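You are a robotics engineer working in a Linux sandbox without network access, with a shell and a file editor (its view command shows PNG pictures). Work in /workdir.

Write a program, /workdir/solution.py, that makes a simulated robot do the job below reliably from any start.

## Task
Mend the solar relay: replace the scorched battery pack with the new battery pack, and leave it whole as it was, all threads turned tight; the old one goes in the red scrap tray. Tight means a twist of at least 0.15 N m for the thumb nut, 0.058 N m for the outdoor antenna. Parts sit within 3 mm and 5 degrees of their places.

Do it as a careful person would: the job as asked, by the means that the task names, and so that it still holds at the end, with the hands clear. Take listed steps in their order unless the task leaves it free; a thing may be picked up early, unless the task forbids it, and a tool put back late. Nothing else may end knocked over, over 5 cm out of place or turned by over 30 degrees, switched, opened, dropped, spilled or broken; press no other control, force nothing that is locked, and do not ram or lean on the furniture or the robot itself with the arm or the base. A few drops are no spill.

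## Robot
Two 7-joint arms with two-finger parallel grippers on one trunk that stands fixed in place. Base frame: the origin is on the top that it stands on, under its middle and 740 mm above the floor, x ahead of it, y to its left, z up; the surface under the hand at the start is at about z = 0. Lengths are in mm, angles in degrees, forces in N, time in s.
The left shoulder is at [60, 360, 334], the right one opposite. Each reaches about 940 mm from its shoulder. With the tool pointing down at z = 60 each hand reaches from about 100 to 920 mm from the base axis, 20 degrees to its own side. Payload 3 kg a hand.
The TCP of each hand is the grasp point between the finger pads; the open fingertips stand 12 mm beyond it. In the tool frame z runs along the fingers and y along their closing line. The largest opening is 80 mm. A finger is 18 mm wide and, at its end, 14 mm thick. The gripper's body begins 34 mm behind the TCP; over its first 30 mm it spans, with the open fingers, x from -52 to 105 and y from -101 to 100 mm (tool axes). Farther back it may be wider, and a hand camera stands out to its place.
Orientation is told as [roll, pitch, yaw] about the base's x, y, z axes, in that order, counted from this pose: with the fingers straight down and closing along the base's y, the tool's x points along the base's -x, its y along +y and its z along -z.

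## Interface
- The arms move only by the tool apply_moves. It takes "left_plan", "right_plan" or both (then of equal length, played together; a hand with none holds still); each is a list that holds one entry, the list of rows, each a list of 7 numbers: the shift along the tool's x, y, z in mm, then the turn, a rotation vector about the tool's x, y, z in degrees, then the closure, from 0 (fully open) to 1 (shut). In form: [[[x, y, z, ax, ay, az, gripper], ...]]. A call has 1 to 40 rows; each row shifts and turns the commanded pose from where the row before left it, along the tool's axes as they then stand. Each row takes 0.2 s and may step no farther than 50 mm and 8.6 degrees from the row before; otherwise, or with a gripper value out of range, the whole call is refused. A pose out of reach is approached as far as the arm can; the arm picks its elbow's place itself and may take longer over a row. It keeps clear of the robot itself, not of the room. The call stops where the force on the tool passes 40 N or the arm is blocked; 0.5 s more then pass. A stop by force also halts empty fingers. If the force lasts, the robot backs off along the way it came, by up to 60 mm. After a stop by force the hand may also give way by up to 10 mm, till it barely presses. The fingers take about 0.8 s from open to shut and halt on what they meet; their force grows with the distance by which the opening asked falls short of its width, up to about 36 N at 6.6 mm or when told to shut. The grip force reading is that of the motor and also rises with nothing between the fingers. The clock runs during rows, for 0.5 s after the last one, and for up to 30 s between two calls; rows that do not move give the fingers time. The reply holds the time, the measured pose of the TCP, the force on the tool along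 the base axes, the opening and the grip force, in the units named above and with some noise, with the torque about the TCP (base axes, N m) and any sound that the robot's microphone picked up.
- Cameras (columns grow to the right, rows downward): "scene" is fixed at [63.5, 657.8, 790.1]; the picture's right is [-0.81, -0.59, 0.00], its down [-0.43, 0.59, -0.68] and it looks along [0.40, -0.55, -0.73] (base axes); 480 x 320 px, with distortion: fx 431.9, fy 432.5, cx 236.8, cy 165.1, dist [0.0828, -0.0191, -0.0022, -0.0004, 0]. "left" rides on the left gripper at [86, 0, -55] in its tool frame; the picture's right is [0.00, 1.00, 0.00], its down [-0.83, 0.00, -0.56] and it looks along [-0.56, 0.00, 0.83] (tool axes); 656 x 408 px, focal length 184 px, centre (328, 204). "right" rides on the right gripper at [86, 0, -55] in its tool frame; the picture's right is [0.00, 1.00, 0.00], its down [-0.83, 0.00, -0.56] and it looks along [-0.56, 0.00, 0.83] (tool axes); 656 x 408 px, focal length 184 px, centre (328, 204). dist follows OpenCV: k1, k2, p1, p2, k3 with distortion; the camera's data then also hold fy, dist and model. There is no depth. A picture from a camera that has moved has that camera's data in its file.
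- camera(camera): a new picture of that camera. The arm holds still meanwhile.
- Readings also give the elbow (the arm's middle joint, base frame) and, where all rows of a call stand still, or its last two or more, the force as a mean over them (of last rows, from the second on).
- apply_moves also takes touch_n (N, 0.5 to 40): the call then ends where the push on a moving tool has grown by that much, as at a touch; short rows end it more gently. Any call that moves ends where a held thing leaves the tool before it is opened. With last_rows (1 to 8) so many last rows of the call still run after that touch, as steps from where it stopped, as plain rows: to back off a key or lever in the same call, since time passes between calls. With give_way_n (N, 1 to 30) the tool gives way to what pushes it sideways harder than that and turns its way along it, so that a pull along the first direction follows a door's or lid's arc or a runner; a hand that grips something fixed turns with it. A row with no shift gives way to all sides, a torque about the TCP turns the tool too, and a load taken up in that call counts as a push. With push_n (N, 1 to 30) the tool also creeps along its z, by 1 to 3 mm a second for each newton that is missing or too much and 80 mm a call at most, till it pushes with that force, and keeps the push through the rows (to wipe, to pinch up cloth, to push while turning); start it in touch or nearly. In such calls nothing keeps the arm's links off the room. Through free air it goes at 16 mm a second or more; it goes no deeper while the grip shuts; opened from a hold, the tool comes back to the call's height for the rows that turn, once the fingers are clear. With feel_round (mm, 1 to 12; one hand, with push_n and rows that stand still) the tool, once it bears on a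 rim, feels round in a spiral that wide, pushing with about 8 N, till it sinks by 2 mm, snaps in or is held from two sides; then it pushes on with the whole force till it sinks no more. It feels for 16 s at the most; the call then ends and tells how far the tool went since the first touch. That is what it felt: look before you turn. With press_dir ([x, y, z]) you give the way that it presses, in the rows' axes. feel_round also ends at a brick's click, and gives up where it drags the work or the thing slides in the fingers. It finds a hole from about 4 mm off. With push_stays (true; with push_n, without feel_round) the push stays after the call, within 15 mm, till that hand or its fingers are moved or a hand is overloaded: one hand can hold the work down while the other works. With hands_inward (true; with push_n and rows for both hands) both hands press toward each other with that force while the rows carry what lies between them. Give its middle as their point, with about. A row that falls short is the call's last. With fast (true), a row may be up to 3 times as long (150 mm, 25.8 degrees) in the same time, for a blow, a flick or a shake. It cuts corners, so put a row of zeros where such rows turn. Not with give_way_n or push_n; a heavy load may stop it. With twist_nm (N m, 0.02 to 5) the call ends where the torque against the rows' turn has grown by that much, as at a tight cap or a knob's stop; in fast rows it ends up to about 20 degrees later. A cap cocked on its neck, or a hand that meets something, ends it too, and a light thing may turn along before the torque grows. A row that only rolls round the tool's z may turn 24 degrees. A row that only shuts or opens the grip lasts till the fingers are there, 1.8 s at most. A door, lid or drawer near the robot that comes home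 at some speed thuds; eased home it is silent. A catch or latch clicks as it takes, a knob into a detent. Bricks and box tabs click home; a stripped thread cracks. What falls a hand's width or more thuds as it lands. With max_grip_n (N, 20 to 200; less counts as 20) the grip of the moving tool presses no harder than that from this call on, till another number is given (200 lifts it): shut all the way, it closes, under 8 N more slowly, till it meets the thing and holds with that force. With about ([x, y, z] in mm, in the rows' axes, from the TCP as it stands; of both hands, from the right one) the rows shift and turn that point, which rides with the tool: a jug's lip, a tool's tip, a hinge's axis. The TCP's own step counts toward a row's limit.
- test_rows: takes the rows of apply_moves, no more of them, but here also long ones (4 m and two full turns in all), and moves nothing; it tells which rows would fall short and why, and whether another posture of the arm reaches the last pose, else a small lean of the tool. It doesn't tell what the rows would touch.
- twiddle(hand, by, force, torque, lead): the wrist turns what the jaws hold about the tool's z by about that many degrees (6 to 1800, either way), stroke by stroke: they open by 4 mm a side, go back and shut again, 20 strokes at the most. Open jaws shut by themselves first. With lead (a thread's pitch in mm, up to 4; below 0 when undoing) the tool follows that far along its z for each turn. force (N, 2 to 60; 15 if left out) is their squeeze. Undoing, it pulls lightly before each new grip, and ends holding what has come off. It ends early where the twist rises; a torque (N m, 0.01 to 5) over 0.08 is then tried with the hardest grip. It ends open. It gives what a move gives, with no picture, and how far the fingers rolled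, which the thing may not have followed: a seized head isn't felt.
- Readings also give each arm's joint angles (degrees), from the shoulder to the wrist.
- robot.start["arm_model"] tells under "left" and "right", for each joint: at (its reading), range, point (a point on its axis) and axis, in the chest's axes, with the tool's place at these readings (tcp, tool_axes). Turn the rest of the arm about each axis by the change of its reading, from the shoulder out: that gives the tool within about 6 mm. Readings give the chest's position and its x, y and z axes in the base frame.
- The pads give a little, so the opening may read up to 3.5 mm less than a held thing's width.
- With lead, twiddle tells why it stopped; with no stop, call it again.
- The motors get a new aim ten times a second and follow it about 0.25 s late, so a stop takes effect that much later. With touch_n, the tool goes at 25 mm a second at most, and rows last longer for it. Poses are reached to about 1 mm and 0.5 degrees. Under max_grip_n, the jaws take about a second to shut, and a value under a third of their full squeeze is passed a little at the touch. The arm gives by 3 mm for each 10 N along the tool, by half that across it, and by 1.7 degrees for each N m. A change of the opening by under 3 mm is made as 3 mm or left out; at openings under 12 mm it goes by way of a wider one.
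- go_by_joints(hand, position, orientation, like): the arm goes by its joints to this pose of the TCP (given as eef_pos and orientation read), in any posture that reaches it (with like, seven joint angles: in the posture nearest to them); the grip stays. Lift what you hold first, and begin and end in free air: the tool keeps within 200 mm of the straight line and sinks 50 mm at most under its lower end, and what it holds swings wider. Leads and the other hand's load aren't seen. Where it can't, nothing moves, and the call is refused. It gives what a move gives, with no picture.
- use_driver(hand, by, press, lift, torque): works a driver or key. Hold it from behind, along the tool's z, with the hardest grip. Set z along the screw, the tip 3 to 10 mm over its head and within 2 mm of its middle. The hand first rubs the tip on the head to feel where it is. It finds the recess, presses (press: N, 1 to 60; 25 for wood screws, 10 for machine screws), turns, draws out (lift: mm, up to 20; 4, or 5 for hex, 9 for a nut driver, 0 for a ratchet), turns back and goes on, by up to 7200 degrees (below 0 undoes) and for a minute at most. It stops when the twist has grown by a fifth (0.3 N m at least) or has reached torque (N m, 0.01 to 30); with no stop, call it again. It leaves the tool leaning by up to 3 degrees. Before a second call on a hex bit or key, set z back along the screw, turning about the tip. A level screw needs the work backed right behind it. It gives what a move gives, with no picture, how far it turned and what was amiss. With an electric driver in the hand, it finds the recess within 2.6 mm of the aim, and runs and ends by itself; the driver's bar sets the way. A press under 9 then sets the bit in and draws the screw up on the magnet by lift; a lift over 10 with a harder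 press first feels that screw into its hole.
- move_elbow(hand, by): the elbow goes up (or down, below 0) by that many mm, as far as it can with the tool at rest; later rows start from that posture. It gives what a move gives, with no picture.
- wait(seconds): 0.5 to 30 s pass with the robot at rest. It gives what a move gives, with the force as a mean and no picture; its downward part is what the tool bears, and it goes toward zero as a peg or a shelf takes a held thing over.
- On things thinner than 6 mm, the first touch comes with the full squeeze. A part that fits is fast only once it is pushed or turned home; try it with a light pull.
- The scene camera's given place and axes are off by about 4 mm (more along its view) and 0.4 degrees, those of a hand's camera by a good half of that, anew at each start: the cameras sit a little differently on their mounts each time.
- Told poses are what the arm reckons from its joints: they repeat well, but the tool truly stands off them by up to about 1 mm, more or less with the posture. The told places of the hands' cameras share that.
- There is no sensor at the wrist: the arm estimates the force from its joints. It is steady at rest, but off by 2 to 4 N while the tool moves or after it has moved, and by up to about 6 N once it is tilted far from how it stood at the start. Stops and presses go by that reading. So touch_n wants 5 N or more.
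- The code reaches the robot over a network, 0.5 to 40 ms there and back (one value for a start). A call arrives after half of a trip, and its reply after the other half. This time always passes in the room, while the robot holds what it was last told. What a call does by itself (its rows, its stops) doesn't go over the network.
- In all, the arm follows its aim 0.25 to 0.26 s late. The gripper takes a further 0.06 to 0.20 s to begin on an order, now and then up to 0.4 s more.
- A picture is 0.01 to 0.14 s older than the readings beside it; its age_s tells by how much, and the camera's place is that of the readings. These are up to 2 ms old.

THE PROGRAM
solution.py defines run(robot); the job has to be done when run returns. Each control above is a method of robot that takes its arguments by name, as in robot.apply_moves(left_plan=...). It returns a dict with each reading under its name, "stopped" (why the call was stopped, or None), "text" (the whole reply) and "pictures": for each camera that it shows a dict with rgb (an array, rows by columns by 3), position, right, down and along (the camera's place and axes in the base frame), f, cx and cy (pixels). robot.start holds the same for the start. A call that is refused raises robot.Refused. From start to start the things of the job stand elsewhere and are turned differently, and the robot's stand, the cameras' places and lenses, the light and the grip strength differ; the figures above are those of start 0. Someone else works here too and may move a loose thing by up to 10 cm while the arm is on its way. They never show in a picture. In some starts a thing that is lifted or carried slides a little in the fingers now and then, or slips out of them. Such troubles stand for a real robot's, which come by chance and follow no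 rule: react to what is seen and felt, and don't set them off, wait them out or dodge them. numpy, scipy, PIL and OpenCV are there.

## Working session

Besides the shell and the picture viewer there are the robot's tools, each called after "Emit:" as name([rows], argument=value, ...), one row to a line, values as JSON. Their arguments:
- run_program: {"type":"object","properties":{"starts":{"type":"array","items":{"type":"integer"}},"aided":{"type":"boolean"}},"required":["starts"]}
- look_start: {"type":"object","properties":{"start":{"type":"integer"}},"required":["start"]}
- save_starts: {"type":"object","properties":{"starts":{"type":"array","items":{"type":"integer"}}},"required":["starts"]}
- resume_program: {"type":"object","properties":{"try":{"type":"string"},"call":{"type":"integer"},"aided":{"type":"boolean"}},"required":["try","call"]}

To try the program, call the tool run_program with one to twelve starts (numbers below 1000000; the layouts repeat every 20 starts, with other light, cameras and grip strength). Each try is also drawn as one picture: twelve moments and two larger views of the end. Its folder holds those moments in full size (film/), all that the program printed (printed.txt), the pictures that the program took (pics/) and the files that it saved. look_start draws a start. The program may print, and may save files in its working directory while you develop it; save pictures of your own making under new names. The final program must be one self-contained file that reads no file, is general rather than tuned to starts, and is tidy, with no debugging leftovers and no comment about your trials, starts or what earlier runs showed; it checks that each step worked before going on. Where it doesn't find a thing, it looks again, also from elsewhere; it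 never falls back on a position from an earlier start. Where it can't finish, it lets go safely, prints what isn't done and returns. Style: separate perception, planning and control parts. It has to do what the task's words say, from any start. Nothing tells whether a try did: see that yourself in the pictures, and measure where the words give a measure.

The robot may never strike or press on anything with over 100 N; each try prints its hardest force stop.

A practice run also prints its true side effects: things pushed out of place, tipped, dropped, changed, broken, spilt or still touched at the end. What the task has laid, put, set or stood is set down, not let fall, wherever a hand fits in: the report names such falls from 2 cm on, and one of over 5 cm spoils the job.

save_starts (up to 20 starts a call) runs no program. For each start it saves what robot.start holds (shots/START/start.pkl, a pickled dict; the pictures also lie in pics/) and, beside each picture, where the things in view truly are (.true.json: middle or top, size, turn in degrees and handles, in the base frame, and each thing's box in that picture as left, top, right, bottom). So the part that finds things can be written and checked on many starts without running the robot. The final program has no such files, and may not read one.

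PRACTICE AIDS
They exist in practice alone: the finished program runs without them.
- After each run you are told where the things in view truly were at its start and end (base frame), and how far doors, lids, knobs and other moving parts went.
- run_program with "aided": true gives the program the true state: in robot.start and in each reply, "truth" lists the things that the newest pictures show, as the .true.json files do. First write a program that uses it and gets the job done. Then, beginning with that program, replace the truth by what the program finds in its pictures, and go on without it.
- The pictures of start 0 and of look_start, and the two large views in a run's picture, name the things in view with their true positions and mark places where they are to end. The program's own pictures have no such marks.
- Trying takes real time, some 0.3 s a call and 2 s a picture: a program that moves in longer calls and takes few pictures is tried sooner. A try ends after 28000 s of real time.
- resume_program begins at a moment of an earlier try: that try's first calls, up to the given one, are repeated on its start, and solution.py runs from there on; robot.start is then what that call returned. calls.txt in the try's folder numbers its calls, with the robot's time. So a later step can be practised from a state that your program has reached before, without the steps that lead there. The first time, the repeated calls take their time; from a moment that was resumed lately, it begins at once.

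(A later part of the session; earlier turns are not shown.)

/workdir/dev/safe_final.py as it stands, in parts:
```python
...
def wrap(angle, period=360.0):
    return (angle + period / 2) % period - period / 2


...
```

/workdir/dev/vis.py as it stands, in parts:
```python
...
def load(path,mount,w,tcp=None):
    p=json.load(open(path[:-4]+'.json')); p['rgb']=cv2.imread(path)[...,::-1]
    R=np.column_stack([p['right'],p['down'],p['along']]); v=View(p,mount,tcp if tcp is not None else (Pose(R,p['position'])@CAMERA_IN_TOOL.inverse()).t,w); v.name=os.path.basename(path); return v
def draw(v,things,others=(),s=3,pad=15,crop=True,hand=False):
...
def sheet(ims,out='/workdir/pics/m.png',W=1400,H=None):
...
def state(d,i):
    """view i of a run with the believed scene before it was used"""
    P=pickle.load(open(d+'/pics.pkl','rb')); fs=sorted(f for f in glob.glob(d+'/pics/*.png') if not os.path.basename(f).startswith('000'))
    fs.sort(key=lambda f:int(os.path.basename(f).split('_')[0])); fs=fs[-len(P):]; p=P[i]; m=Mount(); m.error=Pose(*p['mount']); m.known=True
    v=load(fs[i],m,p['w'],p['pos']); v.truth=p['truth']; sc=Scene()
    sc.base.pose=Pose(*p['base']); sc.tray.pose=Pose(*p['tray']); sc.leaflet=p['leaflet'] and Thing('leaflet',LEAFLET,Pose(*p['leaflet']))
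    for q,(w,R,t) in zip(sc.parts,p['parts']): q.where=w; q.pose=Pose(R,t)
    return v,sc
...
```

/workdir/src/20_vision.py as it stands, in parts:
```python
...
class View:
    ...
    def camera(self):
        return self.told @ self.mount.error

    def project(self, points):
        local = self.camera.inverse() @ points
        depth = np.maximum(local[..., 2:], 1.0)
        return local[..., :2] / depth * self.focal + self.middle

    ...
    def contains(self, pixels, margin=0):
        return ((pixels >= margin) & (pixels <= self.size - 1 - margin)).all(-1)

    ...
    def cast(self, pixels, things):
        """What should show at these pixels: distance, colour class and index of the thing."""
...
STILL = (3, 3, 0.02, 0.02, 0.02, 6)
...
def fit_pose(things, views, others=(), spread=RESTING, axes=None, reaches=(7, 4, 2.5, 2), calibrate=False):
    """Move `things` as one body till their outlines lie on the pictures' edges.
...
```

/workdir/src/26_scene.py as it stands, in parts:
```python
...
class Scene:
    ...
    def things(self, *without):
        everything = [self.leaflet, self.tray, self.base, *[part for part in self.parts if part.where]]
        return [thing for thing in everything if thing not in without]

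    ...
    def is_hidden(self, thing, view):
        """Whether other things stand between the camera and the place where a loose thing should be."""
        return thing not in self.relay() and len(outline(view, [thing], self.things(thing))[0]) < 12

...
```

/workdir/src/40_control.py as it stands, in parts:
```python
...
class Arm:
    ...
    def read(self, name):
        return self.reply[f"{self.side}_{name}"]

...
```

View /workdir/pics/m.png

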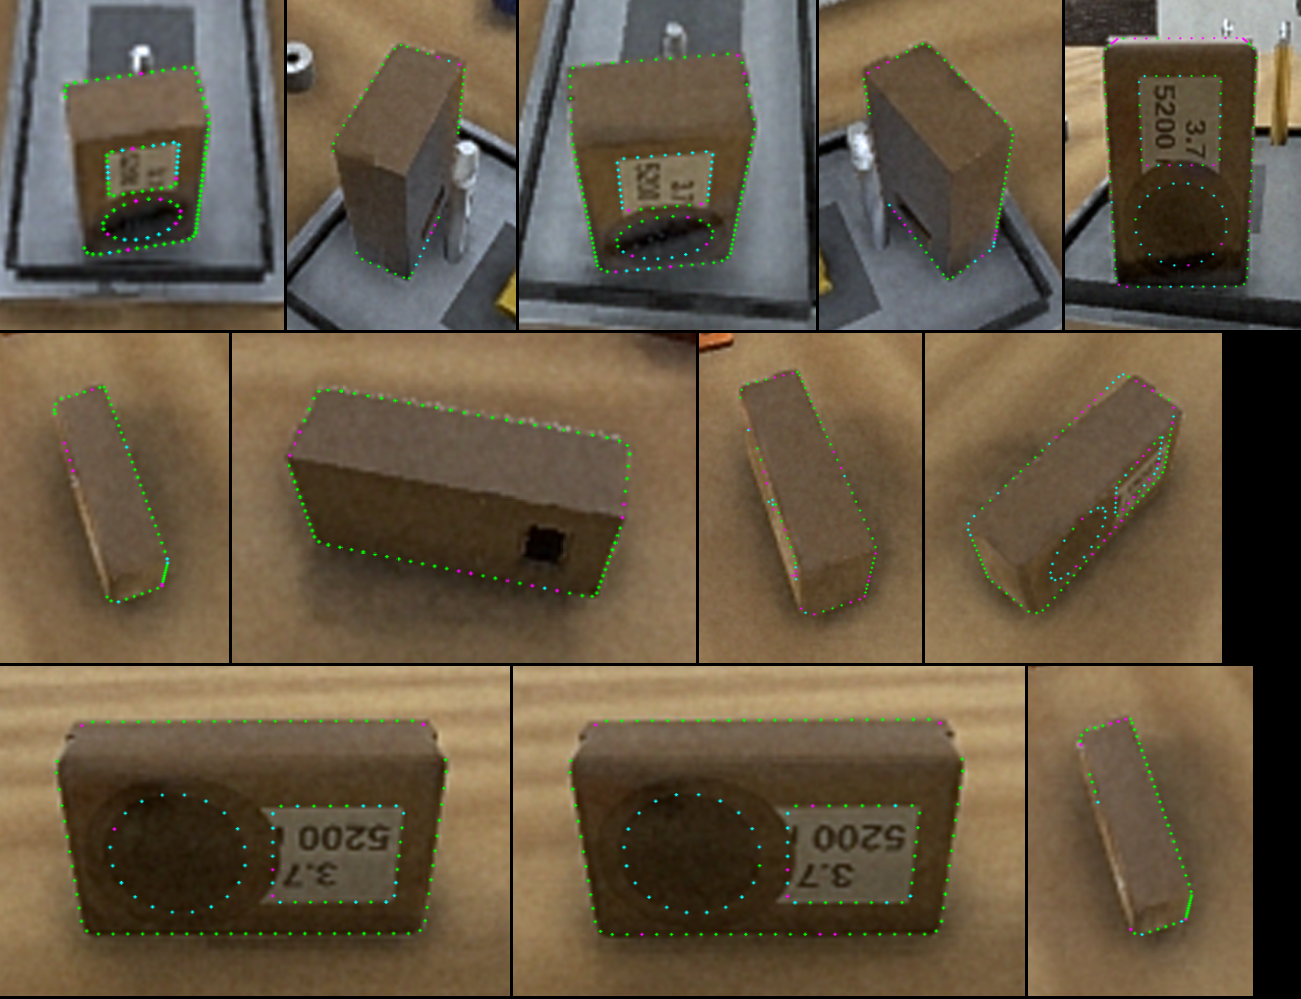

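```bash
cd /workdir; cat src/10_geometry.py | sed -n 60,159p; cat src/00_head.py; grep -l "settled astray" runs/0[3-5]*/log.txt | while read f; do if grep -q "locate old pack" $f; then echo $f; fi; done
```

```text
    half = [(a, cut - b), (a, b - cut), (a - cut, b), (cut - a, b)] if cut else [(a, -b), (a, b)]
    return np.array([(x + s * p, y + s * q, z) for s in (1, -1) for p, q in half], float)


def along_edge(a, b, spacing):
    n = max(1, round(float(np.linalg.norm(b - a)) / spacing))
    return a + np.outer((np.arange(n) + 0.5) / n, b - a)


class Solid:
    """A convex body lofted through level outlines. Marks are patches on its top."""

    def __init__(self, colour, *outlines, marks=(), traced=True):
        self.colour, self.outlines, self.marks, self.traced = colour, outlines, marks, traced
        self.corners = np.vstack(outlines)
        self.centre = self.corners.mean(0)
        self.radius = np.linalg.norm(self.corners - self.centre, axis=1).max()
        n = len(outlines[0])
        self.faces = [outlines[0][::-1], outlines[-1]]
        for low, high in zip(outlines, outlines[1:]):
            self.faces += [np.array([low[i], low[(i + 1) % n], high[(i + 1) % n], high[i]]) for i in range(n)]
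        self.normals = unit(np.array([np.cross(f[2] - f[0], f[1] - f[-1]) * -1 for f in self.faces]))
        self.offsets = np.array([f[0] @ m for f, m in zip(self.faces, self.normals)])

    def edges(self):
        """Each edge as its two ends and the normals of the faces that meet there."""
        n, levels, normals = len(self.outlines[0]), len(self.outlines), self.normals
        for k, outline in enumerate(self.outlines):
            for i in range(n):
                below = normals[0] if k == 0 else normals[2 + (k - 1) * n + i]
                above = normals[1] if k == levels - 1 else normals[2 + k * n + i]
                yield outline[i], outline[(i + 1) % n], below, above
                if k < levels - 1:
                    yield outline[i], self.outlines[k + 1][i], above, normals[2 + k * n + (i - 1) % n]
        for _, outline in self.marks:
            for a, b in zip(outline, np.roll(outline, -1, 0)):
                yield a, b, normals[1], -normals[1]

    def colour_at(self, points, on_top):
        colours = np.full(len(points), self.colour)
        for colour, outline in self.marks:
            sides = np.roll(outline, -1, 0) - outline
            gap = points[:, None, :2] - outline[:, :2]
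            inside = (sides[:, 0] * gap[..., 1] - sides[:, 1] * gap[..., 0] >= 0).all(1)
            colours[inside & on_top] = colour
        return colours

    def hit(self, origin, rays):
        """Where rays enter the body: distance (inf for a miss) and face."""
        slope = rays @ self.normals.T
        slope[np.abs(slope) < 1e-9] = 1e-9
        reach = (self.offsets - self.normals @ origin) / slope
        entering = np.where(slope < 0, reach, -np.inf)
        near, far = entering.max(1), np.where(slope > 0, reach, np.inf).min(1)
        return np.where((near < far) & (near > 0), near, np.inf), entering.argmax(1)


class Model:
    """Solids that form one rigid part. Its origin is the middle of its underside."""

    def __init__(self, solids, spacing=4.0, period=360.0):
        self.solids, self.period = solids, period
        self.colour = solids[0].colour
        self.corners = np.vstack([s.corners for s in solids])
        self.centre = (self.corners.min(0) + self.corners.max(0)) / 2
        self.radius = np.linalg.norm(self.corners - self.centre, axis=1).max()
        self.height = self.corners[:, 2].max()
        self.skin = np.vstack([along_edge(a, b, spacing) for s in solids for face in s.faces
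                               for a, b in zip(face, np.roll(face, -1, 0))])
        rows = [(p, unit(b - a), n1, n2) for s in solids if s.traced for a, b, n1, n2 in s.edges()
                for p in along_edge(a, b, spacing)]
        self.points, self.tangents, self.left, self.right = np.array(rows).reshape(-1, 4, 3).transpose(1, 0, 2)


class Thing:
    """A model at a pose in the base frame."""

    def __init__(self, name, model, pose):
        self.name, self.model, self.pose = name, model, pose

    def at(self, pose):
        return Thing(self.name, self.model, pose)

    @property
    def centre(self):
        return self.pose @ self.model.centre


def box(colour, lx, ly, z0, z1, x=0.0, y=0.0, cut=0.0, bevel=0.0, **options):
    outlines = [rect(lx, ly, z0, x, y, cut), rect(lx, ly, z1 - bevel, x, y, cut)]
    if bevel:
        outlines.append(rect(lx - 2 * bevel, ly - 2 * bevel, z1, x, y, cut))
    return Solid(colour, *outlines, **options)


def rod(colour, profile, x=0.0, y=0.0, n=20, **options):
    """A round body from (radius, height) pairs."""
    return Solid(colour, *[ring(r, z, x, y, n) for r, z in profile], **options)


"""Mend the solar relay: open it, swap the battery pack and close it again.

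The program has five parts:
  geometry    rigid poses and solid models of the things on the table
  perception  finds those models in the pictures of the hand cameras
  planning    chooses arms, grips, carrying heights and places to lay parts
  control     turns goals into rows for one arm
  job         the steps of the repair, each checked before the next
Lengths are in mm, angles in degrees, forces in N.
"""
import contextlib
import functools
import itertools
import math

import cv2
import numpy as np
from scipy.spatial import ConvexHull
from scipy.spatial.transform import Rotation


class Trouble(Exception):
    """A step has failed."""


class Retry(Trouble):
    """Something is not as it was thought to be; the move has to be planned anew."""


class Blocked(Trouble):
    """The arm was stopped on a way that should have been free."""


class Lost(Trouble):
    """The part in work has got away from the hand."""


runs/035_start207/log.txt
runs/035_start237/log.txt
runs/037_start242/log.txt
runs/037_start247/log.txt
runs/039_start400/log.txt
runs/047_start1124/log.txt
runs/051_start2128/log.txt
```

```bash
cd /workdir; cat > dev/packviews.py <<'E'
exec(open('/workdir/dev/vis.py').read())
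import re,sys
# collect (view, scene, pack) where the old pack's pose is known from the next state
def collect():
    out=[]
    for d in ['runs/037_start242','runs/037_start247','runs/039_start400','runs/047_start1124','runs/051_start2128']+sorted(glob.glob('runs/051_start211*'))[:6]+sorted(glob.glob('runs/049_start210*'))[:6]:
        if not os.path.exists(d+'/pics.pkl'): continue
        P=pickle.load(open(d+'/pics.pkl','rb'))
        idx=[]
        for i in range(len(P)-1):
            if 'parts' not in P[i]: continue
            w=P[i]['parts'][-2][0]; clamp=P[i]['parts'][-3][0]
            if w in ('astray','tray','table','hand') or (w=='relay' and clamp=='table'): idx.append((i,w))
        seen={}
        for i,w in idx:
            if seen.get(w,0)>=(8 if w=='astray' else 2): continue
            if w=='astray' and '2128' in d and i not in (51,52,53,54,140,141,142,143): continue
            try: v,sc=state(d,i)
            except Exception as e: break
            p=sc.old_pack
            if np.linalg.norm(v.camera.t-p.centre)>300 or not v.contains(v.project(p.centre),20) or sc.is_hidden(p,v): continue
            seen[w]=seen.get(w,0)+1
            out.append((d,i,w))
    return out
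if __name__=='__main__':
    L=collect(); pickle.dump(L,open('/workdir/dev/packviews.pkl','wb')); print(len(L))
    S={}
    for d,i,w in L:
        v,sc=state(d,i); p=sc.old_pack; others=sc.things(p)
        f=fit_pose([p],[v],others,STILL)
        fr=np.clip(v.project(f.pose@p.model.corners),0,v.size-1); lo,hi=fr.min(0),fr.max(0)
        px=np.mgrid[lo[0]:hi[0]:1,lo[1]:hi[1]:1].reshape(2,-1).T
        _,c,o=v.cast(px,[f.things[0],*others])
        hsv=cv2.cvtColor(v.image,cv2.COLOR_RGB2HSV); q=hsv[np.rint(px[:,1]).astype(int),np.rint(px[:,0]).astype(int)]
        s=f'{d[5:]} {i} {w:6} t{p.pose.tilt:3.0f} q{f.quality:.2f} e{f.edges:.2f} a{f.area:.2f}'
        for n,k in (('B',BROWN),('W',WHITE),('S',SOOT)):
            m=(o==0)&(c==k)
            if m.sum()>10:
                h,sa,va=wrap(q[m,0]),q[m,1],q[m,2]
                s+=f' |{n} h{np.percentile(h,20):.0f}-{np.percentile(h,80):.0f} s{np.percentile(sa,20):.2f}-{np.percentile(sa,80):.2f} v{np.percentile(va,20):.2f}-{np.percentile(va,80):.2f}'
        print(s)
E
python3 dev/packviews.py
```

```text
107
037_start242 62 relay  t  0 q0.75 e0.88 a0.85 |B h30-33 s0.32-0.43 v0.29-0.39 |W h43-51 s0.15-0.19 v0.45-0.61 |S h24-30 s0.20-0.32 v0.18-0.20
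037_start242 63 relay  t  0 q0.78 e0.82 a0.95 |B h28-32 s0.31-0.38 v0.23-0.34 |W h41-46 s0.16-0.18 v0.44-0.46 |S h-51-27 s0.05-0.18 v0.18-0.21
037_start242 67 astray t  6 q0.57 e0.68 a0.84 |B h29-33 s0.17-0.45 v0.32-0.46 |W h45-55 s0.11-0.19 v0.51-0.67 |S h-154-28 s0.01-0.06 v0.35-0.37
037_start242 68 astray t  6 q0.70 e0.80 a0.88 |B h29-32 s0.25-0.42 v0.34-0.48 |W h44-54 s0.10-0.16 v0.57-0.74 |S h-27-27 s0.03-0.18 v0.19-0.31
037_start242 69 astray t  6 q0.57 e0.78 a0.73 |B h29-32 s0.35-0.49 v0.28-0.42 |W h43-51 s0.14-0.23 v0.45-0.64 |S h21-29 s0.24-0.54 v0.10-0.17
037_start242 71 astray t  7 q0.75 e0.86 a0.88 |B h26-32 s0.18-0.37 v0.36-0.51 |W h40-47 s0.12-0.16 v0.53-0.69 |S h-141-22 s0.02-0.06 v0.35-0.38
037_start242 73 astray t  7 q0.70 e0.89 a0.79 |B h29-33 s0.29-0.44 v0.34-0.44 |W h40-46 s0.18-0.22 v0.49-0.64 |S h14-31 s0.07-0.30 v0.15-0.23
037_start242 74 astray t  7 q0.64 e0.73 a0.87 |B h27-33 s0.17-0.30 v0.28-0.49 |W h41-48 s0.15-0.19 v0.52-0.63 |S h-145-37 s0.03-0.07 v0.28-0.32
037_start242 75 hand   t  0 q0.58 e0.68 a0.85 |B h29-33 s0.24-0.49 v0.28-0.35 |W h40-47 s0.16-0.21 v0.36-0.48 |S h-50-56 s0.02-0.06 v0.21-0.23
037_start242 76 tray   t  0 q0.48 e0.59 a0.81 |B h23-33 s0.36-0.52 v0.30-0.40 |W h43-49 s0.17-0.21 v0.50-0.61 |S h14-42 s0.05-0.16 v0.19-0.22
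037_start242 99 tray   t  0 q0.65 e0.84 a0.77 |B h17-31 s0.38-0.69 v0.21-0.45 |W h41-49 s0.14-0.21 v0.52-0.70 |S h16-28 s0.08-0.29 v0.19-0.24
037_start247 53 relay  t  0 q0.42 e0.51 a0.83 |B h30-33 s0.28-0.40 v0.20-0.41 |W h46-49 s0.18-0.20 v0.51-0.62 |S h25-37 s0.04-0.16 v0.19-0.23
037_start247 54 relay  t  0 q0.72 e0.78 a0.92 |B h25-31 s0.15-0.40 v0.28-0.42 |W h39-45 s0.14-0.20 v0.48-0.56 |S h-143--3 s0.03-0.07 v0.25-0.34
037_start247 59 astray t 11 q0.70 e0.73 a0.95 |B h26-31 s0.15-0.33 v0.23-0.51 |W h41-49 s0.09-0.12 v0.56-0.68 |S h-150-1 s0.02-0.05 v0.34-0.38
037_start247 60 astray t 11 q0.82 e0.88 a0.93 |B h27-32 s0.18-0.40 v0.30-0.46 |W h42-47 s0.13-0.19 v0.50-0.63 |S h-138-28 s0.02-0.19 v0.16-0.30
037_start247 61 astray t 11 q0.64 e0.74 a0.87 |B h28-32 s0.25-0.46 v0.29-0.39 |W h43-48 s0.14-0.17 v0.50-0.61 |S h20-30 s0.20-0.48 v0.07-0.13
037_start247 62 astray t 12 q0.33 e0.48 a0.68 |B h28-33 s0.20-0.45 v0.28-0.46 |W h44-48 s0.17-0.20 v0.56-0.69 |S h-52-32 s0.03-0.19 v0.20-0.27
037_start247 64 astray t 12 q0.30 e0.42 a0.71 |B h28-33 s0.15-0.42 v0.22-0.47 |W h46-50 s0.16-0.18 v0.59-0.72 |S h17-35 s0.03-0.17 v0.18-0.24
037_start247 65 astray t 12 q0.36 e0.52 a0.69 |B h29-34 s0.20-0.44 v0.26-0.46 |W h47-51 s0.17-0.20 v0.54-0.70 |S h-13-33 s0.05-0.21 v0.18-0.23
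037_start247 66 astray t 12 q0.36 e0.52 a0.69 |B h29-33 s0.18-0.43 v0.25-0.46 |W h45-48 s0.17-0.20 v0.57-0.70 |S h9-32 s0.04-0.22 v0.18-0.24
037_start247 67 astray t 12 q0.26 e0.36 a0.71 |B h27-34 s0.10-0.37 v0.17-0.39 |W h48-52 s0.17-0.18 v0.73-0.75 |S h27-105 s0.02-0.10 v0.24-0.27
039_start400 67 relay  t  0 q0.70 e0.83 a0.85 |B h27-33 s0.13-0.35 v0.24-0.45 |W h43-49 s0.12-0.21 v0.49-0.60 |S h-151--50 s0.02-0.07 v0.27-0.34
039_start400 68 relay  t  0 q0.47 e0.65 a0.72 |B h22-34 s0.06-0.28 v0.15-0.42 |W h44-61 s0.05-0.13 v0.36-0.47 |S h-158--143 s0.05-0.07 v0.43-0.47
039_start400 77 hand   t  0 q0.52 e0.60 a0.87 |B h28-33 s0.17-0.52 v0.29-0.33 |W h42-51 s0.09-0.20 v0.32-0.45 |S h-150-12 s0.02-0.07 v0.22-0.26
039_start400 78 tray   t  0 q0.59 e0.68 a0.87 |B h21-33 s0.12-0.55 v0.27-0.45 |W h46-57 s0.09-0.19 v0.45-0.60 |S h-161--145 s0.03-0.07 v0.38-0.40
039_start400 83 tray   t  0 q0.76 e0.82 a0.92 |B h18-31 s0.34-0.71 v0.18-0.40 |W h44-52 s0.13-0.20 v0.48-0.66 |S h21-41 s0.04-0.15 v0.21-0.24
047_start1124 46 relay  t  0 q0.61 e0.80 a0.76 |B h29-35 s0.19-0.41 v0.27-0.40 |W h44-51 s0.17-0.20 v0.48-0.61 |S h22-38 s0.07-0.40 v0.13-0.27
047_start1124 47 relay  t  0 q0.64 e0.78 a0.81 |B h27-35 s0.23-0.35 v0.20-0.32 |W h42-49 s0.17-0.20 v0.45-0.50 |S h-134-26 s0.06-0.19 v0.15-0.19
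047_start1124 51 astray t  5 q0.44 e0.69 a0.63 |B h30-35 s0.32-0.50 v0.29-0.41 |W h43-49 s0.18-0.22 v0.51-0.64 |S h12-33 s0.08-0.49 v0.11-0.19
047_start1124 52 astray t  5 q0.50 e0.67 a0.75 |B h31-35 s0.29-0.43 v0.19-0.45 |W h47-54 s0.15-0.19 v0.52-0.69 |S h15-36 s0.07-0.28 v0.15-0.21
047_start1124 53 astray t  5 q0.67 e0.80 a0.84 |B h29-34 s0.27-0.41 v0.31-0.41 |W h44-52 s0.14-0.18 v0.47-0.63 |S h12-38 s0.06-0.20 v0.18-0.21
047_start1124 54 astray t  6 q0.46 e0.60 a0.77 |B h27-34 s0.12-0.41 v0.28-0.45 |W h41-48 s0.18-0.24 v0.40-0.60 |S h-157--63 s0.02-0.07 v0.36-0.39
047_start1124 55 hand   t  0 q0.27 e0.36 a0.74 |B h24-34 s0.11-0.52 v0.31-0.37 |W h42-55 s0.09-0.18 v0.35-0.50 |S h-156--38 s0.04-0.10 v0.31-0.34
047_start1124 56 tray   t  0 q0.61 e0.73 a0.83 |B h17-32 s0.13-0.45 v0.32-0.50 |W h42-50 s0.11-0.19 v0.51-0.66 |S h-155--124 s0.04-0.08 v0.43-0.45
047_start1124 75 tray   t  0 q0.48 e0.59 a0.80 |B h17-32 s0.37-0.60 v0.20-0.43 |W h44-51 s0.18-0.21 v0.51-0.72 |S h19-38 s0.06-0.21 v0.20-0.25
051_start2128 46 relay  t  0 q0.63 e0.79 a0.80 |B h27-35 s0.17-0.38 v0.27-0.44 |W h44-57 s0.11-0.19 v0.47-0.67 |S h-121-39 s0.03-0.27 v0.15-0.36
051_start2128 47 relay  t  0 q0.63 e0.75 a0.84 |B h23-33 s0.22-0.35 v0.21-0.33 |W h39-46 s0.16-0.19 v0.38-0.50 |S h-127-33 s0.05-0.14 v0.17-0.21
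051_start2128 51 astray t 90 q0.34 e0.46 a0.73 |B h20-33 s0.12-0.36 v0.24-0.42 |W h-60-33 s0.03-0.25 v0.29-0.32 |S h-125-23 s0.04-0.21 v0.20-0.31
051_start2128 52 astray t 90 q0.47 e0.95 a0.49 |B h29-36 s0.26-0.49 v0.29-0.43
051_start2128 53 astray t 90 q0.28 e0.38 a0.72 |B h26-34 s0.15-0.43 v0.28-0.40 |W h-13-28 s0.04-0.10 v0.26-0.28 |S h-90-28 s0.04-0.23 v0.17-0.27
051_start2128 54 astray t 90 q0.17 e0.58 a0.29 |B h29-36 s0.44-0.66 v0.21-0.28 |W h35-41 s0.31-0.40 v0.32-0.39 |S h32-38 s0.61-0.74 v0.16-0.20
051_start2128 125 hand   t 12 q0.56 e0.92 a0.61 |B h29-37 s0.31-0.47 v0.22-0.31
051_start2128 126 table  t  0 q0.10 e0.35 a0.27 |B h31-37 s0.30-0.68 v0.21-0.53 |W h30-34 s0.29-0.32 v0.52-0.54 |S h28-34 s0.24-0.27 v0.54-0.58
051_start2128 127 table  t  0 q0.22 e0.47 a0.47 |B h28-33 s0.29-0.35 v0.41-0.44 |W h28-33 s0.31-0.34 v0.40-0.42 |S h26-33 s0.27-0.41 v0.14-0.44
051_start2128 134 hand   t 96 q0.83 e0.92 a0.89 |B h28-32 s0.30-0.34 v0.43-0.47
051_start2128 140 astray t 90 q0.66 e0.85 a0.77 |B h28-35 s0.29-0.59 v0.24-0.41
051_start2128 141 astray t 90 q0.27 e0.55 a0.50 |B h29-33 s0.37-0.47 v0.38-0.42 |W h32-34 s0.39-0.45 v0.51-0.58 |S h32-35 s0.46-0.52 v0.48-0.51
051_start2128 142 astray t 90 q0.24 e0.53 a0.45 |B h30-34 s0.36-0.48 v0.37-0.41 |W h34-37 s0.33-0.41 v0.38-0.45 |S h33-36 s0.56-0.61 v0.27-0.29
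051_start2128 143 astray t 90 q0.24 e0.68 a0.35 |B h30-35 s0.37-0.67 v0.22-0.43 |W h35-41 s0.27-0.41 v0.29-0.39 |S h32-37 s0.62-0.75 v0.16-0.18
051_start2110 47 relay  t  0 q0.65 e0.81 a0.81 |B h28-34 s0.28-0.40 v0.27-0.38 |W h40-49 s0.17-0.21 v0.43-0.56 |S h23-36 s0.17-0.31 v0.16-0.21
051_start2110 48 relay  t  0 q0.46 e0.63 a0.74 |B h28-37 s0.23-0.35 v0.20-0.35 |W h44-55 s0.13-0.16 v0.41-0.45 |S h-132-47 s0.05-0.16 v0.19-0.22
051_start2110 49 hand   t  0 q0.59 e0.70 a0.85 |B h26-34 s0.19-0.48 v0.22-0.30 |W h41-55 s0.10-0.14 v0.36-0.45 |S h-122-36 s0.04-0.42 v0.06-0.20
051_start2110 50 tray   t  0 q0.47 e0.53 a0.88 |B h20-33 s0.19-0.55 v0.23-0.43 |W h45-57 s0.10-0.14 v0.50-0.64 |S h-116-32 s0.05-0.24 v0.10-0.28
051_start2110 61 tray   t  0 q0.54 e0.79 a0.69 |B h18-34 s0.35-0.70 v0.18-0.47 |W h45-52 s0.18-0.22 v0.54-0.70 |S h8-42 s0.06-0.22 v0.18-0.26
051_start2111 45 relay  t  0 q0.65 e0.86 a0.75 |B h27-35 s0.26-0.37 v0.13-0.47 |W h43-51 s0.12-0.18 v0.46-0.73 |S h-137-36 s0.03-0.15 v0.27-0.36
051_start2111 46 relay  t  0 q0.70 e0.80 a0.87 |B h27-34 s0.16-0.36 v0.28-0.44 |W h44-57 s0.08-0.15 v0.46-0.64 |S h-144-40 s0.03-0.13 v0.22-0.34
051_start2111 48 hand   t  0 q0.64 e0.75 a0.86 |B h27-33 s0.16-0.53 v0.29-0.33 |W h40-50 s0.12-0.17 v0.36-0.49 |S h-140-32 s0.03-0.34 v0.08-0.24
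051_start2111 49 tray   t  0 q0.52 e0.59 a0.89 |B h20-32 s0.17-0.53 v0.26-0.51 |W h46-56 s0.09-0.12 v0.58-0.75 |S h-151-30 s0.02-0.11 v0.13-0.35
051_start2111 54 tray   t  0 q0.50 e0.60 a0.84 |B h17-33 s0.37-0.69 v0.21-0.39 |W h44-52 s0.15-0.20 v0.42-0.62 |S h20-80 s0.04-0.13 v0.19-0.22
051_start2112 46 relay  t  0 q0.78 e0.88 a0.89 |B h28-31 s0.26-0.42 v0.28-0.39 |W h42-46 s0.16-0.20 v0.44-0.62 |S h22-28 s0.13-0.31 v0.17-0.24
051_start2112 47 relay  t  0 q0.76 e0.80 a0.95 |B h28-31 s0.29-0.38 v0.22-0.32 |W h39-43 s0.18-0.19 v0.43-0.47 |S h-25-29 s0.04-0.17 v0.17-0.20
051_start2112 48 hand   t  0 q0.68 e0.77 a0.88 |B h30-32 s0.29-0.53 v0.26-0.34 |W h41-45 s0.16-0.20 v0.34-0.50 |S h21-32 s0.07-0.49 v0.08-0.18
051_start2112 49 tray   t  0 q0.69 e0.79 a0.88 |B h22-32 s0.29-0.54 v0.28-0.41 |W h43-49 s0.16-0.24 v0.42-0.62 |S h20-33 s0.04-0.36 v0.12-0.25
051_start2112 58 tray   t  0 q0.54 e0.63 a0.85 |B h19-31 s0.37-0.62 v0.21-0.42 |W h42-46 s0.18-0.22 v0.46-0.64 |S h24-33 s0.07-0.19 v0.20-0.24
051_start2113 45 relay  t  0 q0.68 e0.78 a0.87 |B h28-33 s0.27-0.39 v0.19-0.40 |W h43-54 s0.12-0.22 v0.46-0.67 |S h12-39 s0.05-0.16 v0.20-0.27
051_start2113 46 relay  t  0 q0.79 e0.90 a0.88 |B h30-33 s0.31-0.41 v0.27-0.37 |W h41-50 s0.12-0.20 v0.43-0.60 |S h25-31 s0.16-0.30 v0.15-0.20
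051_start2113 48 hand   t 14 q0.74 e0.81 a0.91 |B h30-33 s0.33-0.50 v0.23-0.33 |W h42-49 s0.13-0.19 v0.32-0.49 |S h20-33 s0.13-0.53 v0.05-0.14
051_start2113 49 tray   t  0 q0.57 e0.70 a0.81 |B h28-33 s0.26-0.51 v0.27-0.45 |W h44-52 s0.12-0.20 v0.49-0.66 |S h16-30 s0.29-0.59 v0.04-0.14
051_start2113 71 tray   t  0 q0.50 e0.62 a0.82 |B h14-32 s0.39-0.65 v0.23-0.41 |W h44-51 s0.15-0.20 v0.42-0.64 |S h24-37 s0.03-0.18 v0.17-0.22
051_start2114 46 relay  t  0 q0.56 e0.67 a0.84 |B h23-35 s0.11-0.29 v0.27-0.44 |W h40-53 s0.10-0.14 v0.51-0.57 |S h-156--8 s0.03-0.09 v0.25-0.35
051_start2114 47 relay  t  0 q0.52 e0.71 a0.73 |B h27-37 s0.18-0.36 v0.20-0.32 |W h41-55 s0.11-0.18 v0.37-0.41 |S h11-84 s0.05-0.11 v0.17-0.23
051_start2114 48 hand   t  0 q0.47 e0.65 a0.72 |B h29-36 s0.27-0.49 v0.22-0.31 |W h43-54 s0.16-0.22 v0.26-0.34 |S h-17-81 s0.05-0.13 v0.14-0.18
051_start2114 49 tray   t  0 q0.52 e0.66 a0.78 |B h21-35 s0.23-0.56 v0.28-0.40 |W h43-52 s0.15-0.21 v0.47-0.58 |S h-160-77 s0.03-0.08 v0.29-0.33
051_start2115 46 relay  t  0 q0.67 e0.80 a0.84 |B h27-33 s0.19-0.33 v0.28-0.43 |W h42-50 s0.13-0.23 v0.45-0.63 |S h-8-42 s0.02-0.11 v0.22-0.29
051_start2115 47 relay  t  0 q0.58 e0.75 a0.77 |B h27-35 s0.20-0.35 v0.17-0.30 |W h43-50 s0.17-0.20 v0.39-0.46 |S h-133-30 s0.03-0.18 v0.16-0.21
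051_start2115 48 hand   t  0 q0.58 e0.70 a0.82 |B h30-34 s0.29-0.53 v0.26-0.34 |W h42-51 s0.13-0.18 v0.38-0.50 |S h18-40 s0.10-0.49 v0.07-0.18
051_start2115 49 hand   t  0 q0.53 e0.65 a0.81 |B h31-35 s0.29-0.52 v0.26-0.34 |W h45-54 s0.13-0.17 v0.38-0.51 |S h21-43 s0.09-0.46 v0.08-0.18
051_start2115 54 tray   t  0 q0.64 e0.76 a0.84 |B h22-33 s0.20-0.60 v0.27-0.44 |W h42-53 s0.10-0.16 v0.49-0.65 |S h-118-38 s0.03-0.23 v0.14-0.30
049_start2100 45 relay  t  0 q0.76 e0.84 a0.91 |B h26-30 s0.27-0.39 v0.16-0.37 |W h38-42 s0.14-0.20 v0.52-0.66 |S h17-30 s0.04-0.17 v0.22-0.27
049_start2100 46 relay  t  0 q0.79 e0.89 a0.89 |B h29-32 s0.29-0.41 v0.28-0.39 |W h42-47 s0.16-0.22 v0.42-0.59 |S h23-30 s0.17-0.27 v0.16-0.21
049_start2100 48 hand   t  0 q0.65 e0.74 a0.88 |B h25-31 s0.14-0.52 v0.31-0.35 |W h39-46 s0.10-0.13 v0.41-0.54 |S h-119-24 s0.02-0.37 v0.06-0.27
049_start2100 49 tray   t  0 q0.71 e0.75 a0.94 |B h19-30 s0.16-0.56 v0.26-0.50 |W h42-49 s0.08-0.10 v0.55-0.67 |S h-138-25 s0.02-0.09 v0.12-0.34
049_start2100 54 tray   t  0 q0.68 e0.74 a0.92 |B h16-29 s0.33-0.61 v0.19-0.39 |W h39-44 s0.16-0.20 v0.43-0.57 |S h8-29 s0.03-0.14 v0.21-0.23
049_start2101 46 relay  t  0 q0.70 e0.85 a0.83 |B h27-33 s0.24-0.42 v0.27-0.40 |W h39-46 s0.17-0.21 v0.46-0.58 |S h13-33 s0.06-0.27 v0.18-0.26
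049_start2101 47 relay  t  0 q0.60 e0.71 a0.85 |B h26-34 s0.27-0.39 v0.20-0.32 |S h-68-37 s0.05-0.15 v0.16-0.18
049_start2101 48 hand   t  0 q0.53 e0.64 a0.82 |B h28-34 s0.29-0.52 v0.23-0.33 |W h38-50 s0.13-0.18 v0.34-0.44 |S h9-40 s0.12-0.55 v0.04-0.15
049_start2101 49 tray   t  0 q0.49 e0.64 a0.76 |B h21-33 s0.39-0.59 v0.26-0.40 |W h42-49 s0.18-0.22 v0.48-0.61 |S h21-37 s0.12-0.46 v0.12-0.20
049_start2102 46 relay  t  0 q0.64 e0.84 a0.76 |B h31-35 s0.32-0.42 v0.29-0.39 |W h46-51 s0.16-0.20 v0.47-0.61 |S h26-35 s0.18-0.30 v0.17-0.20
049_start2102 47 relay  t  0 q0.69 e0.77 a0.90 |B h29-33 s0.29-0.36 v0.23-0.33 |W h40-45 s0.16-0.21 v0.38-0.44 |S h-10-33 s0.05-0.14 v0.17-0.19
049_start2102 48 hand   t 14 q0.44 e0.51 a0.86 |B h29-33 s0.07-0.59 v0.24-0.40 |W h58-79 s0.04-0.06 v0.55-0.66 |S h-156-23 s0.04-0.55 v0.06-0.33
049_start2102 49 tray   t  0 q0.68 e0.78 a0.87 |B h15-29 s0.17-0.77 v0.18-0.48 |W h44-51 s0.08-0.11 v0.58-0.74 |S h-147--75 s0.02-0.07 v0.35-0.38
049_start2102 63 tray   t  0 q0.35 e0.45 a0.79 |B h26-32 s0.18-0.47 v0.35-0.55 |W h49-57 s0.08-0.14 v0.59-0.78 |S h-157-24 s0.02-0.07 v0.34-0.42
049_start2103 54 relay  t  0 q0.72 e0.89 a0.81 |B h28-33 s0.20-0.43 v0.27-0.45 |W h43-49 s0.14-0.21 v0.54-0.70 |S h18-34 s0.02-0.39 v0.15-0.32
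049_start2103 55 relay  t  0 q0.71 e0.79 a0.90 |B h26-33 s0.23-0.36 v0.18-0.33 |W h39-44 s0.18-0.21 v0.48-0.53 |S h-96-29 s0.03-0.13 v0.18-0.22
049_start2103 56 hand   t  0 q0.70 e0.75 a0.93 |B h29-33 s0.24-0.56 v0.25-0.33 |W h42-51 s0.11-0.16 v0.42-0.53 |S h-63-37 s0.03-0.47 v0.06-0.22
049_start2103 57 tray   t  0 q0.53 e0.63 a0.84 |B h19-33 s0.25-0.63 v0.23-0.43 |W h47-54 s0.14-0.18 v0.51-0.67 |S h-119-34 s0.03-0.27 v0.11-0.28
049_start2103 74 tray   t  0 q0.33 e0.45 a0.72 |B h17-33 s0.39-0.67 v0.18-0.42 |W h43-48 s0.19-0.22 v0.49-0.64 |S h26-35 s0.17-0.29 v0.22-0.27
049_start2104 46 relay  t  0 q0.74 e0.84 a0.88 |B h26-31 s0.21-0.41 v0.27-0.40 |W h41-44 s0.17-0.20 v0.48-0.61 |S h15-28 s0.09-0.34 v0.14-0.26
049_start2104 47 relay  t  0 q0.67 e0.73 a0.93 |B h27-31 s0.24-0.36 v0.20-0.32 |W h38-43 s0.18-0.21 v0.44-0.48 |S h-16-31 s0.03-0.11 v0.15-0.21
049_start2104 48 hand   t  0 q0.60 e0.68 a0.88 |B h26-32 s0.13-0.51 v0.28-0.34 |W h43-50 s0.10-0.14 v0.37-0.50 |S h-146-20 s0.03-0.26 v0.07-0.25
049_start2104 49 tray   t  0 q0.39 e0.46 a0.86 |B h20-32 s0.13-0.47 v0.27-0.53 |W h54-66 s0.06-0.09 v0.60-0.72 |S h-156-25 s0.04-0.09 v0.21-0.39
049_start2104 84 tray   t  0 q0.45 e0.59 a0.77 |B h16-31 s0.38-0.56 v0.21-0.47 |W h42-46 s0.16-0.19 v0.56-0.71 |S h22-29 s0.16-0.25 v0.25-0.27
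049_start2105 46 relay  t  0 q0.82 e0.90 a0.91 |B h28-32 s0.28-0.40 v0.29-0.41 |W h43-49 s0.14-0.18 v0.48-0.65 |S h19-29 s0.13-0.25 v0.18-0.22
049_start2105 47 relay  t  0 q0.74 e0.77 a0.96 |B h27-32 s0.27-0.35 v0.23-0.35 |W h40-44 s0.17-0.20 v0.49-0.53 |S h-106-24 s0.05-0.14 v0.19-0.20
049_start2105 48 hand   t  0 q0.74 e0.78 a0.95 |B h26-31 s0.22-0.54 v0.26-0.31 |W h38-45 s0.11-0.15 v0.41-0.54 |S h-108-25 s0.03-0.48 v0.06-0.22
049_start2105 49 tray   t  0 q0.61 e0.67 a0.91 |B h19-30 s0.24-0.52 v0.25-0.46 |W h41-46 s0.13-0.16 v0.53-0.67 |S h-116-22 s0.03-0.12 v0.13-0.29
049_start2105 56 tray   t  0 q0.37 e0.50 a0.74 |B h20-32 s0.34-0.59 v0.22-0.55 |W h47-52 s0.14-0.17 v0.63-0.80 |S h33-88 s0.02-0.13 v0.32-0.35
```

```bash
cd /workdir; sed -n 1,59p src/10_geometry.py | grep -n "WOOD\|ANY" ; grep -n "SOOT\|BROWN" src/*.py | cut -c1-150; grep -n "" runs/051_start2128/log.txt | sed -n '/pic 12[3-9]\b/,/pic 137/p' | grep -v "gap\|   follow [^o]" | cut -c1-150 | head -70
```

```text
49:(WOOD, GREY, WHITE, DARK, HOLE, BLUE, NAVY, RED, ORANGE, BROWN, SOOT, YELLOW, ANY, HAND) = range(14)
src/10_geometry.py:49:(WOOD, GREY, WHITE, DARK, HOLE, BLUE, NAVY, RED, ORANGE, BROWN, SOOT, YELLOW, ANY, HAND) = range(14)
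src/15_models.py:29:OLD_PACK = Model([box(BROWN, 67.6, 37.3, 0, 20, cut=1.5, bevel=1.9,
src/15_models.py:30:                      marks=[(WHITE, rect(23, 20, 20, -15.3)), (SOOT, ring(12.5, 20, 13.5))])], 3)
src/20_vision.py:38:    fit[BROWN] = band(warm, 14, 32, 5) * band(chroma, 0.04, 0.16, 0.04) * band(val, -1, 0.5, 0.1)
src/20_vision.py:39:    fit[SOOT] = band(chroma, -1, 0.05, 0.04) * band(val, -1, 0.5, 0.1)
src/20_vision.py:139:    for alike in ((BROWN, WOOD), (WHITE, GREY)):
914:#496 pic 123
915:  cands 0.37@[390, 103, 44]t90 0.37@[390, 102, 44]t90 0.36@[390, 102, 44]t90 0.36@[390, 102, 44]t90
916:   locate old pack q 0.37 e 0.59 n 150 moved [5.5, -17.9, 0.2] -1.9 tilt 90.0
917:  settled astray [392.5, 93.8, 43.8] 90.0
918:RETRY the old pack has been moved
919:  plan pick astray True [388.4, 107.3, 47.5, 107.1, -0.0, 48.0] 233.0 37.4
920:#497 test 
921:#498 ap r 1340.5 378.3 139.6 104.5 | 0.1 48.3 107.2 F -0.3 0.7 -0.5 T -0.12 w 48.1 J 4 -28
923:#499 pic 124
924:   follow old pack q 0.32 e 0.4 n 100 moved [-0.1, -1.3, 0.0] -1.8 tilt 90.0
925:#500 ap r 1341.5 379.7 138.3 77.3 | 0.0 48.2 105.3 F -1.6 -0.7 -0.5 T 0.09 w 48.1 J 4 -26
927:#501 ap r 1344.2 388.5 105.5 47.5 | 0.0 48.2 105.3 F 0.0 -0.5 -0.7 T 0.02 w 48.1 J 3 -25 touch=7
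928:#502 ap r 1345.7 388.6 105.7 47.4 | 0.0 48.2 105.3 F 0.42 -0.46 -0.57 T -0.06 w 38.0 J 3 -25
929:#503 ap r 1347.2 389.1 106.1 72.5 | 0.0 48.1 105.3 F -0.9 -0.1 -1.6 T 0.0 w 38.0 J 3 -26
931:  plan put table [573.4, -142.4, 21.6, 120.0, -0.0, -30.0] 12.0
932:#504 test 
933:#505 ap r 1351.3 573.5 -142.3 46.4 | 0.1 -29.9 119.9 F 0.2 1.5 -2.6 T -0.19 w 38.0 J 16 -131
935:#506 pic 125
936:   held old pack q 0.57 e 1.0 n 92 moved [2.5, -3.1, 0.6] 1.1 tilt 10.4
937:   in hand [9.8, -0.6, 10.5] [-1.3, -0.7, -40.3]
938:#507 ap r 1352.3 570.6 -139.1 46.6 | 0.5 -28.3 118.8 F 0.3 -0.7 -1.6 T -0.22 w 38.0 J 15 -129
940:#508 ap r 1354.6 571.2 -138.7 22.4 | 0.5 -28.4 118.8 F 0.5 -0.2 -1.0 T -0.14 w 38.0 J 15 -130 touch=5 stopped in row 9 (right hand): TOUCH
941:   touch True 1.52
942:#509 ap r 1355.5 571.2 -138.7 22.3 | 0.5 -28.4 118.8 F 0.54 -0.23 -1.41 T -0.14 w 46.0 J 15 -130
943:#510 ap r 1356.9 581.4 -157.5 62.4 | 0.4 -28.4 118.8 F -0.4 -0.5 -2.5 T -0.16 w 46.0 J 15 -129
945:#511 pic 126
946:  weak old pack 0.1
947:   follow old pack q 0.12 e 0.35 n 100 moved [-1.3, 0.8, 0.0] 0.2 tilt 0.0
948:#512 test 
949:#513 ap r 1360.4 571.7 -140.4 210.5 | 0.1 0.1 -171.5 F 0.3 1.7 -1.3 T -0.09 w 46.0 J 18 -162
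951:#514 pic 127
952:#515 test 
953:#516 ap r 1364.3 572.5 -139.9 209.7 | 0.0 0.1 68.2 F 1.2 0.1 -0.9 T -0.13 w 46.0 J 8 -43
955:#517 pic 128
956:#518 test 
957:#519 ap r 1368.2 572.0 -139.9 210.0 | 0.0 0.0 -51.8 F 0.8 0.0 -0.8 T -0.05 w 46.0 J -2 75
959:#520 pic 129
962:  cands 0.68@[570, -135, 10]t180 0.66@[570, -135, 10]t180 0.66@[570, -135, 10]t180 0.62@[569, -135, 11]t177
963:   locate old pack q 0.68 e 0.9 n 150 moved [-2.5, 5.1, 20.0] -10.2 tilt 180.0
964:  settled astray [569.5, -134.9, 20.0] 180.0
965:#521 test 
966:#522 ap r 1380.3 568.1 -135.9 100.4 | 0.0 0.0 -51.3 F 0.4 0.1 -0.3 T -0.15 w 46.0 J -4 73
968:#523 pic 130
969:#524 test 
970:#525 ap r 1384.6 567.6 -135.8 99.4 | 0.0 0.2 68.9 F 1.3 -0.6 -0.8 T -0.24 w 46.0 J 14 -38
972:#526 pic 131
973:#527 test 
974:#528 ap r 1388.9 568.4 -136.2 99.9 | 0.0 0.2 -171.2 F -0.4 0.4 -1.1 T -0.12 w 46.0 J 33 -147
976:#529 pic 132
977:  cands 0.53@[569, -135, 9]t179 0.53@[569, -135, 9]t179 0.52@[569, -135, 9]t179 0.50@[569, -135, 10]t180
978:   locate old pack q 0.53 e 0.86 n 150 moved [-0.3, -0.4, -0.7] -0.2 tilt 178.9
979:  settled astray [569.4, -135.4, 20.0] 180.0
980:RETRY the old pack has been moved
981:  plan pick astray True [564.8, -137.9, 19.1, 29.1, -0.0, -30.0] 263.0 67.6
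982:#530 test 
983:#531 ap r 1401.5 544.5 -149.0 58.2 | 0.0 -30.0 29.2 F 2.1 1.8 -1.0 T -0.15 w 78.8 J 43 -57
985:#532 pic 133
986:   follow old pack q 0.59 e 0.93 n 100 moved [0.1, -0.5, -0.0] 0.3 tilt 180.0
987:#533 ap r 1402.5 545.5 -149.5 57.9 | 0.1 -30.0 29.2 F 1.8 2.2 -0.3 T -0.18 w 78.8 J 43 -57
989:#534 ap r 1404.8 564.7 -138.2 19.2 | 0.1 -30.0 29.2 F 1.5 1.5 -0.4 T -0.24 w 78.8 J 39 -58 touch=7
990:#535 ap r 1406.5 564.6 -138.3 19.0 | 0.0 -30.0 29.2 F 1.48 1.51 -0.25 T -0.22 w 67.9 J 39 -58
991:#536 ap r 1408.0 564.4 -138.4 44.3 | 0.0 -30.0 29.2 F 1.0 0.8 -3.9 T -0.22 w 67.9 J 39 -57
993:  plan put table [468.4, -237.5, 25.6, -10.0, -0.0, 54.0] 96.0
994:#537 test 
995:#538 ap r 1413.8 468.1 -237.9 50.4 | -0.2 54.0 -10.0 F -1.6 -1.0 -0.4 T -0.28 w 67.9 J -34 -5
997:#539 pic 134
998:   held old pack q 0.61 e 0.65 n 100 moved [-2.3, -0.1, -3.8] -0.2 tilt 95.1
999:   in hand [-6.8, -0.5, 5.9] [90.3, -0.6, 149.0]
1000:#540 ap r 1414.8 470.8 -237.1 50.4 | 0.3 53.3 -9.6 F -1.7 -1.7 -1.3 T -0.38 w 67.9 J -34 -5
1002:#541 ap r 1417.3 471.1 -236.9 29.1 | 0.1 53.3 -9.7 F -0.8 -1.3 1.2 T -0.37 w 67.9 J -33 -5 touch=5 stopped in row 10 (right hand): TOUCH
```

```bash
cd /workdir; cat > /tmp/a.py <<'E'
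exec(open('/workdir/dev/vis.py').read())
ims=[]
for d,i in [('runs/049_start2104',49),('runs/049_start2102',48),('runs/047_start1124',55),('runs/049_start2105',46),('runs/051_start2128',124),('runs/051_start2128',125),('runs/051_start2128',126),('runs/051_start2128',127),('runs/037_start247',64)]:
    v,sc=state(d,i); p=sc.old_pack
    f=fit_pose([p],[v],sc.things(p),STILL)
    print(i,p.where,p.pose.t,round(p.pose.tilt),f'q{f.quality:.2f} e{f.edges:.2f} a{f.area:.2f}')
    ims.append(draw(v,f.things,sc.things(p),s=4))
sheet(ims,H=300)
E
python3 /tmp/a.py
```

```text
49 tray [511.1 -94.9   4. ] 0 q0.39 e0.46 a0.86
48 hand [ 289.9 -166.1  134.9] 14 q0.44 e0.51 a0.86
55 hand [511.5 -95.3 127.3] 0 q0.27 e0.36 a0.74
46 relay [333.1 184.1  10. ] 0 q0.82 e0.90 a0.91
124 astray [392.5  93.8  43.8] 90 q0.32 e0.40 a0.80
125 hand [ 573.2 -141.8   31.9] 12 q0.56 e0.92 a0.61
126 table [ 572. -140.    0.] 0 q0.10 e0.35 a0.27
127 table [ 572. -140.    0.] 0 q0.22 e0.47 a0.47
64 astray [ 255.7 -130.2   13.8] 12 q0.30 e0.42 a0.71
```

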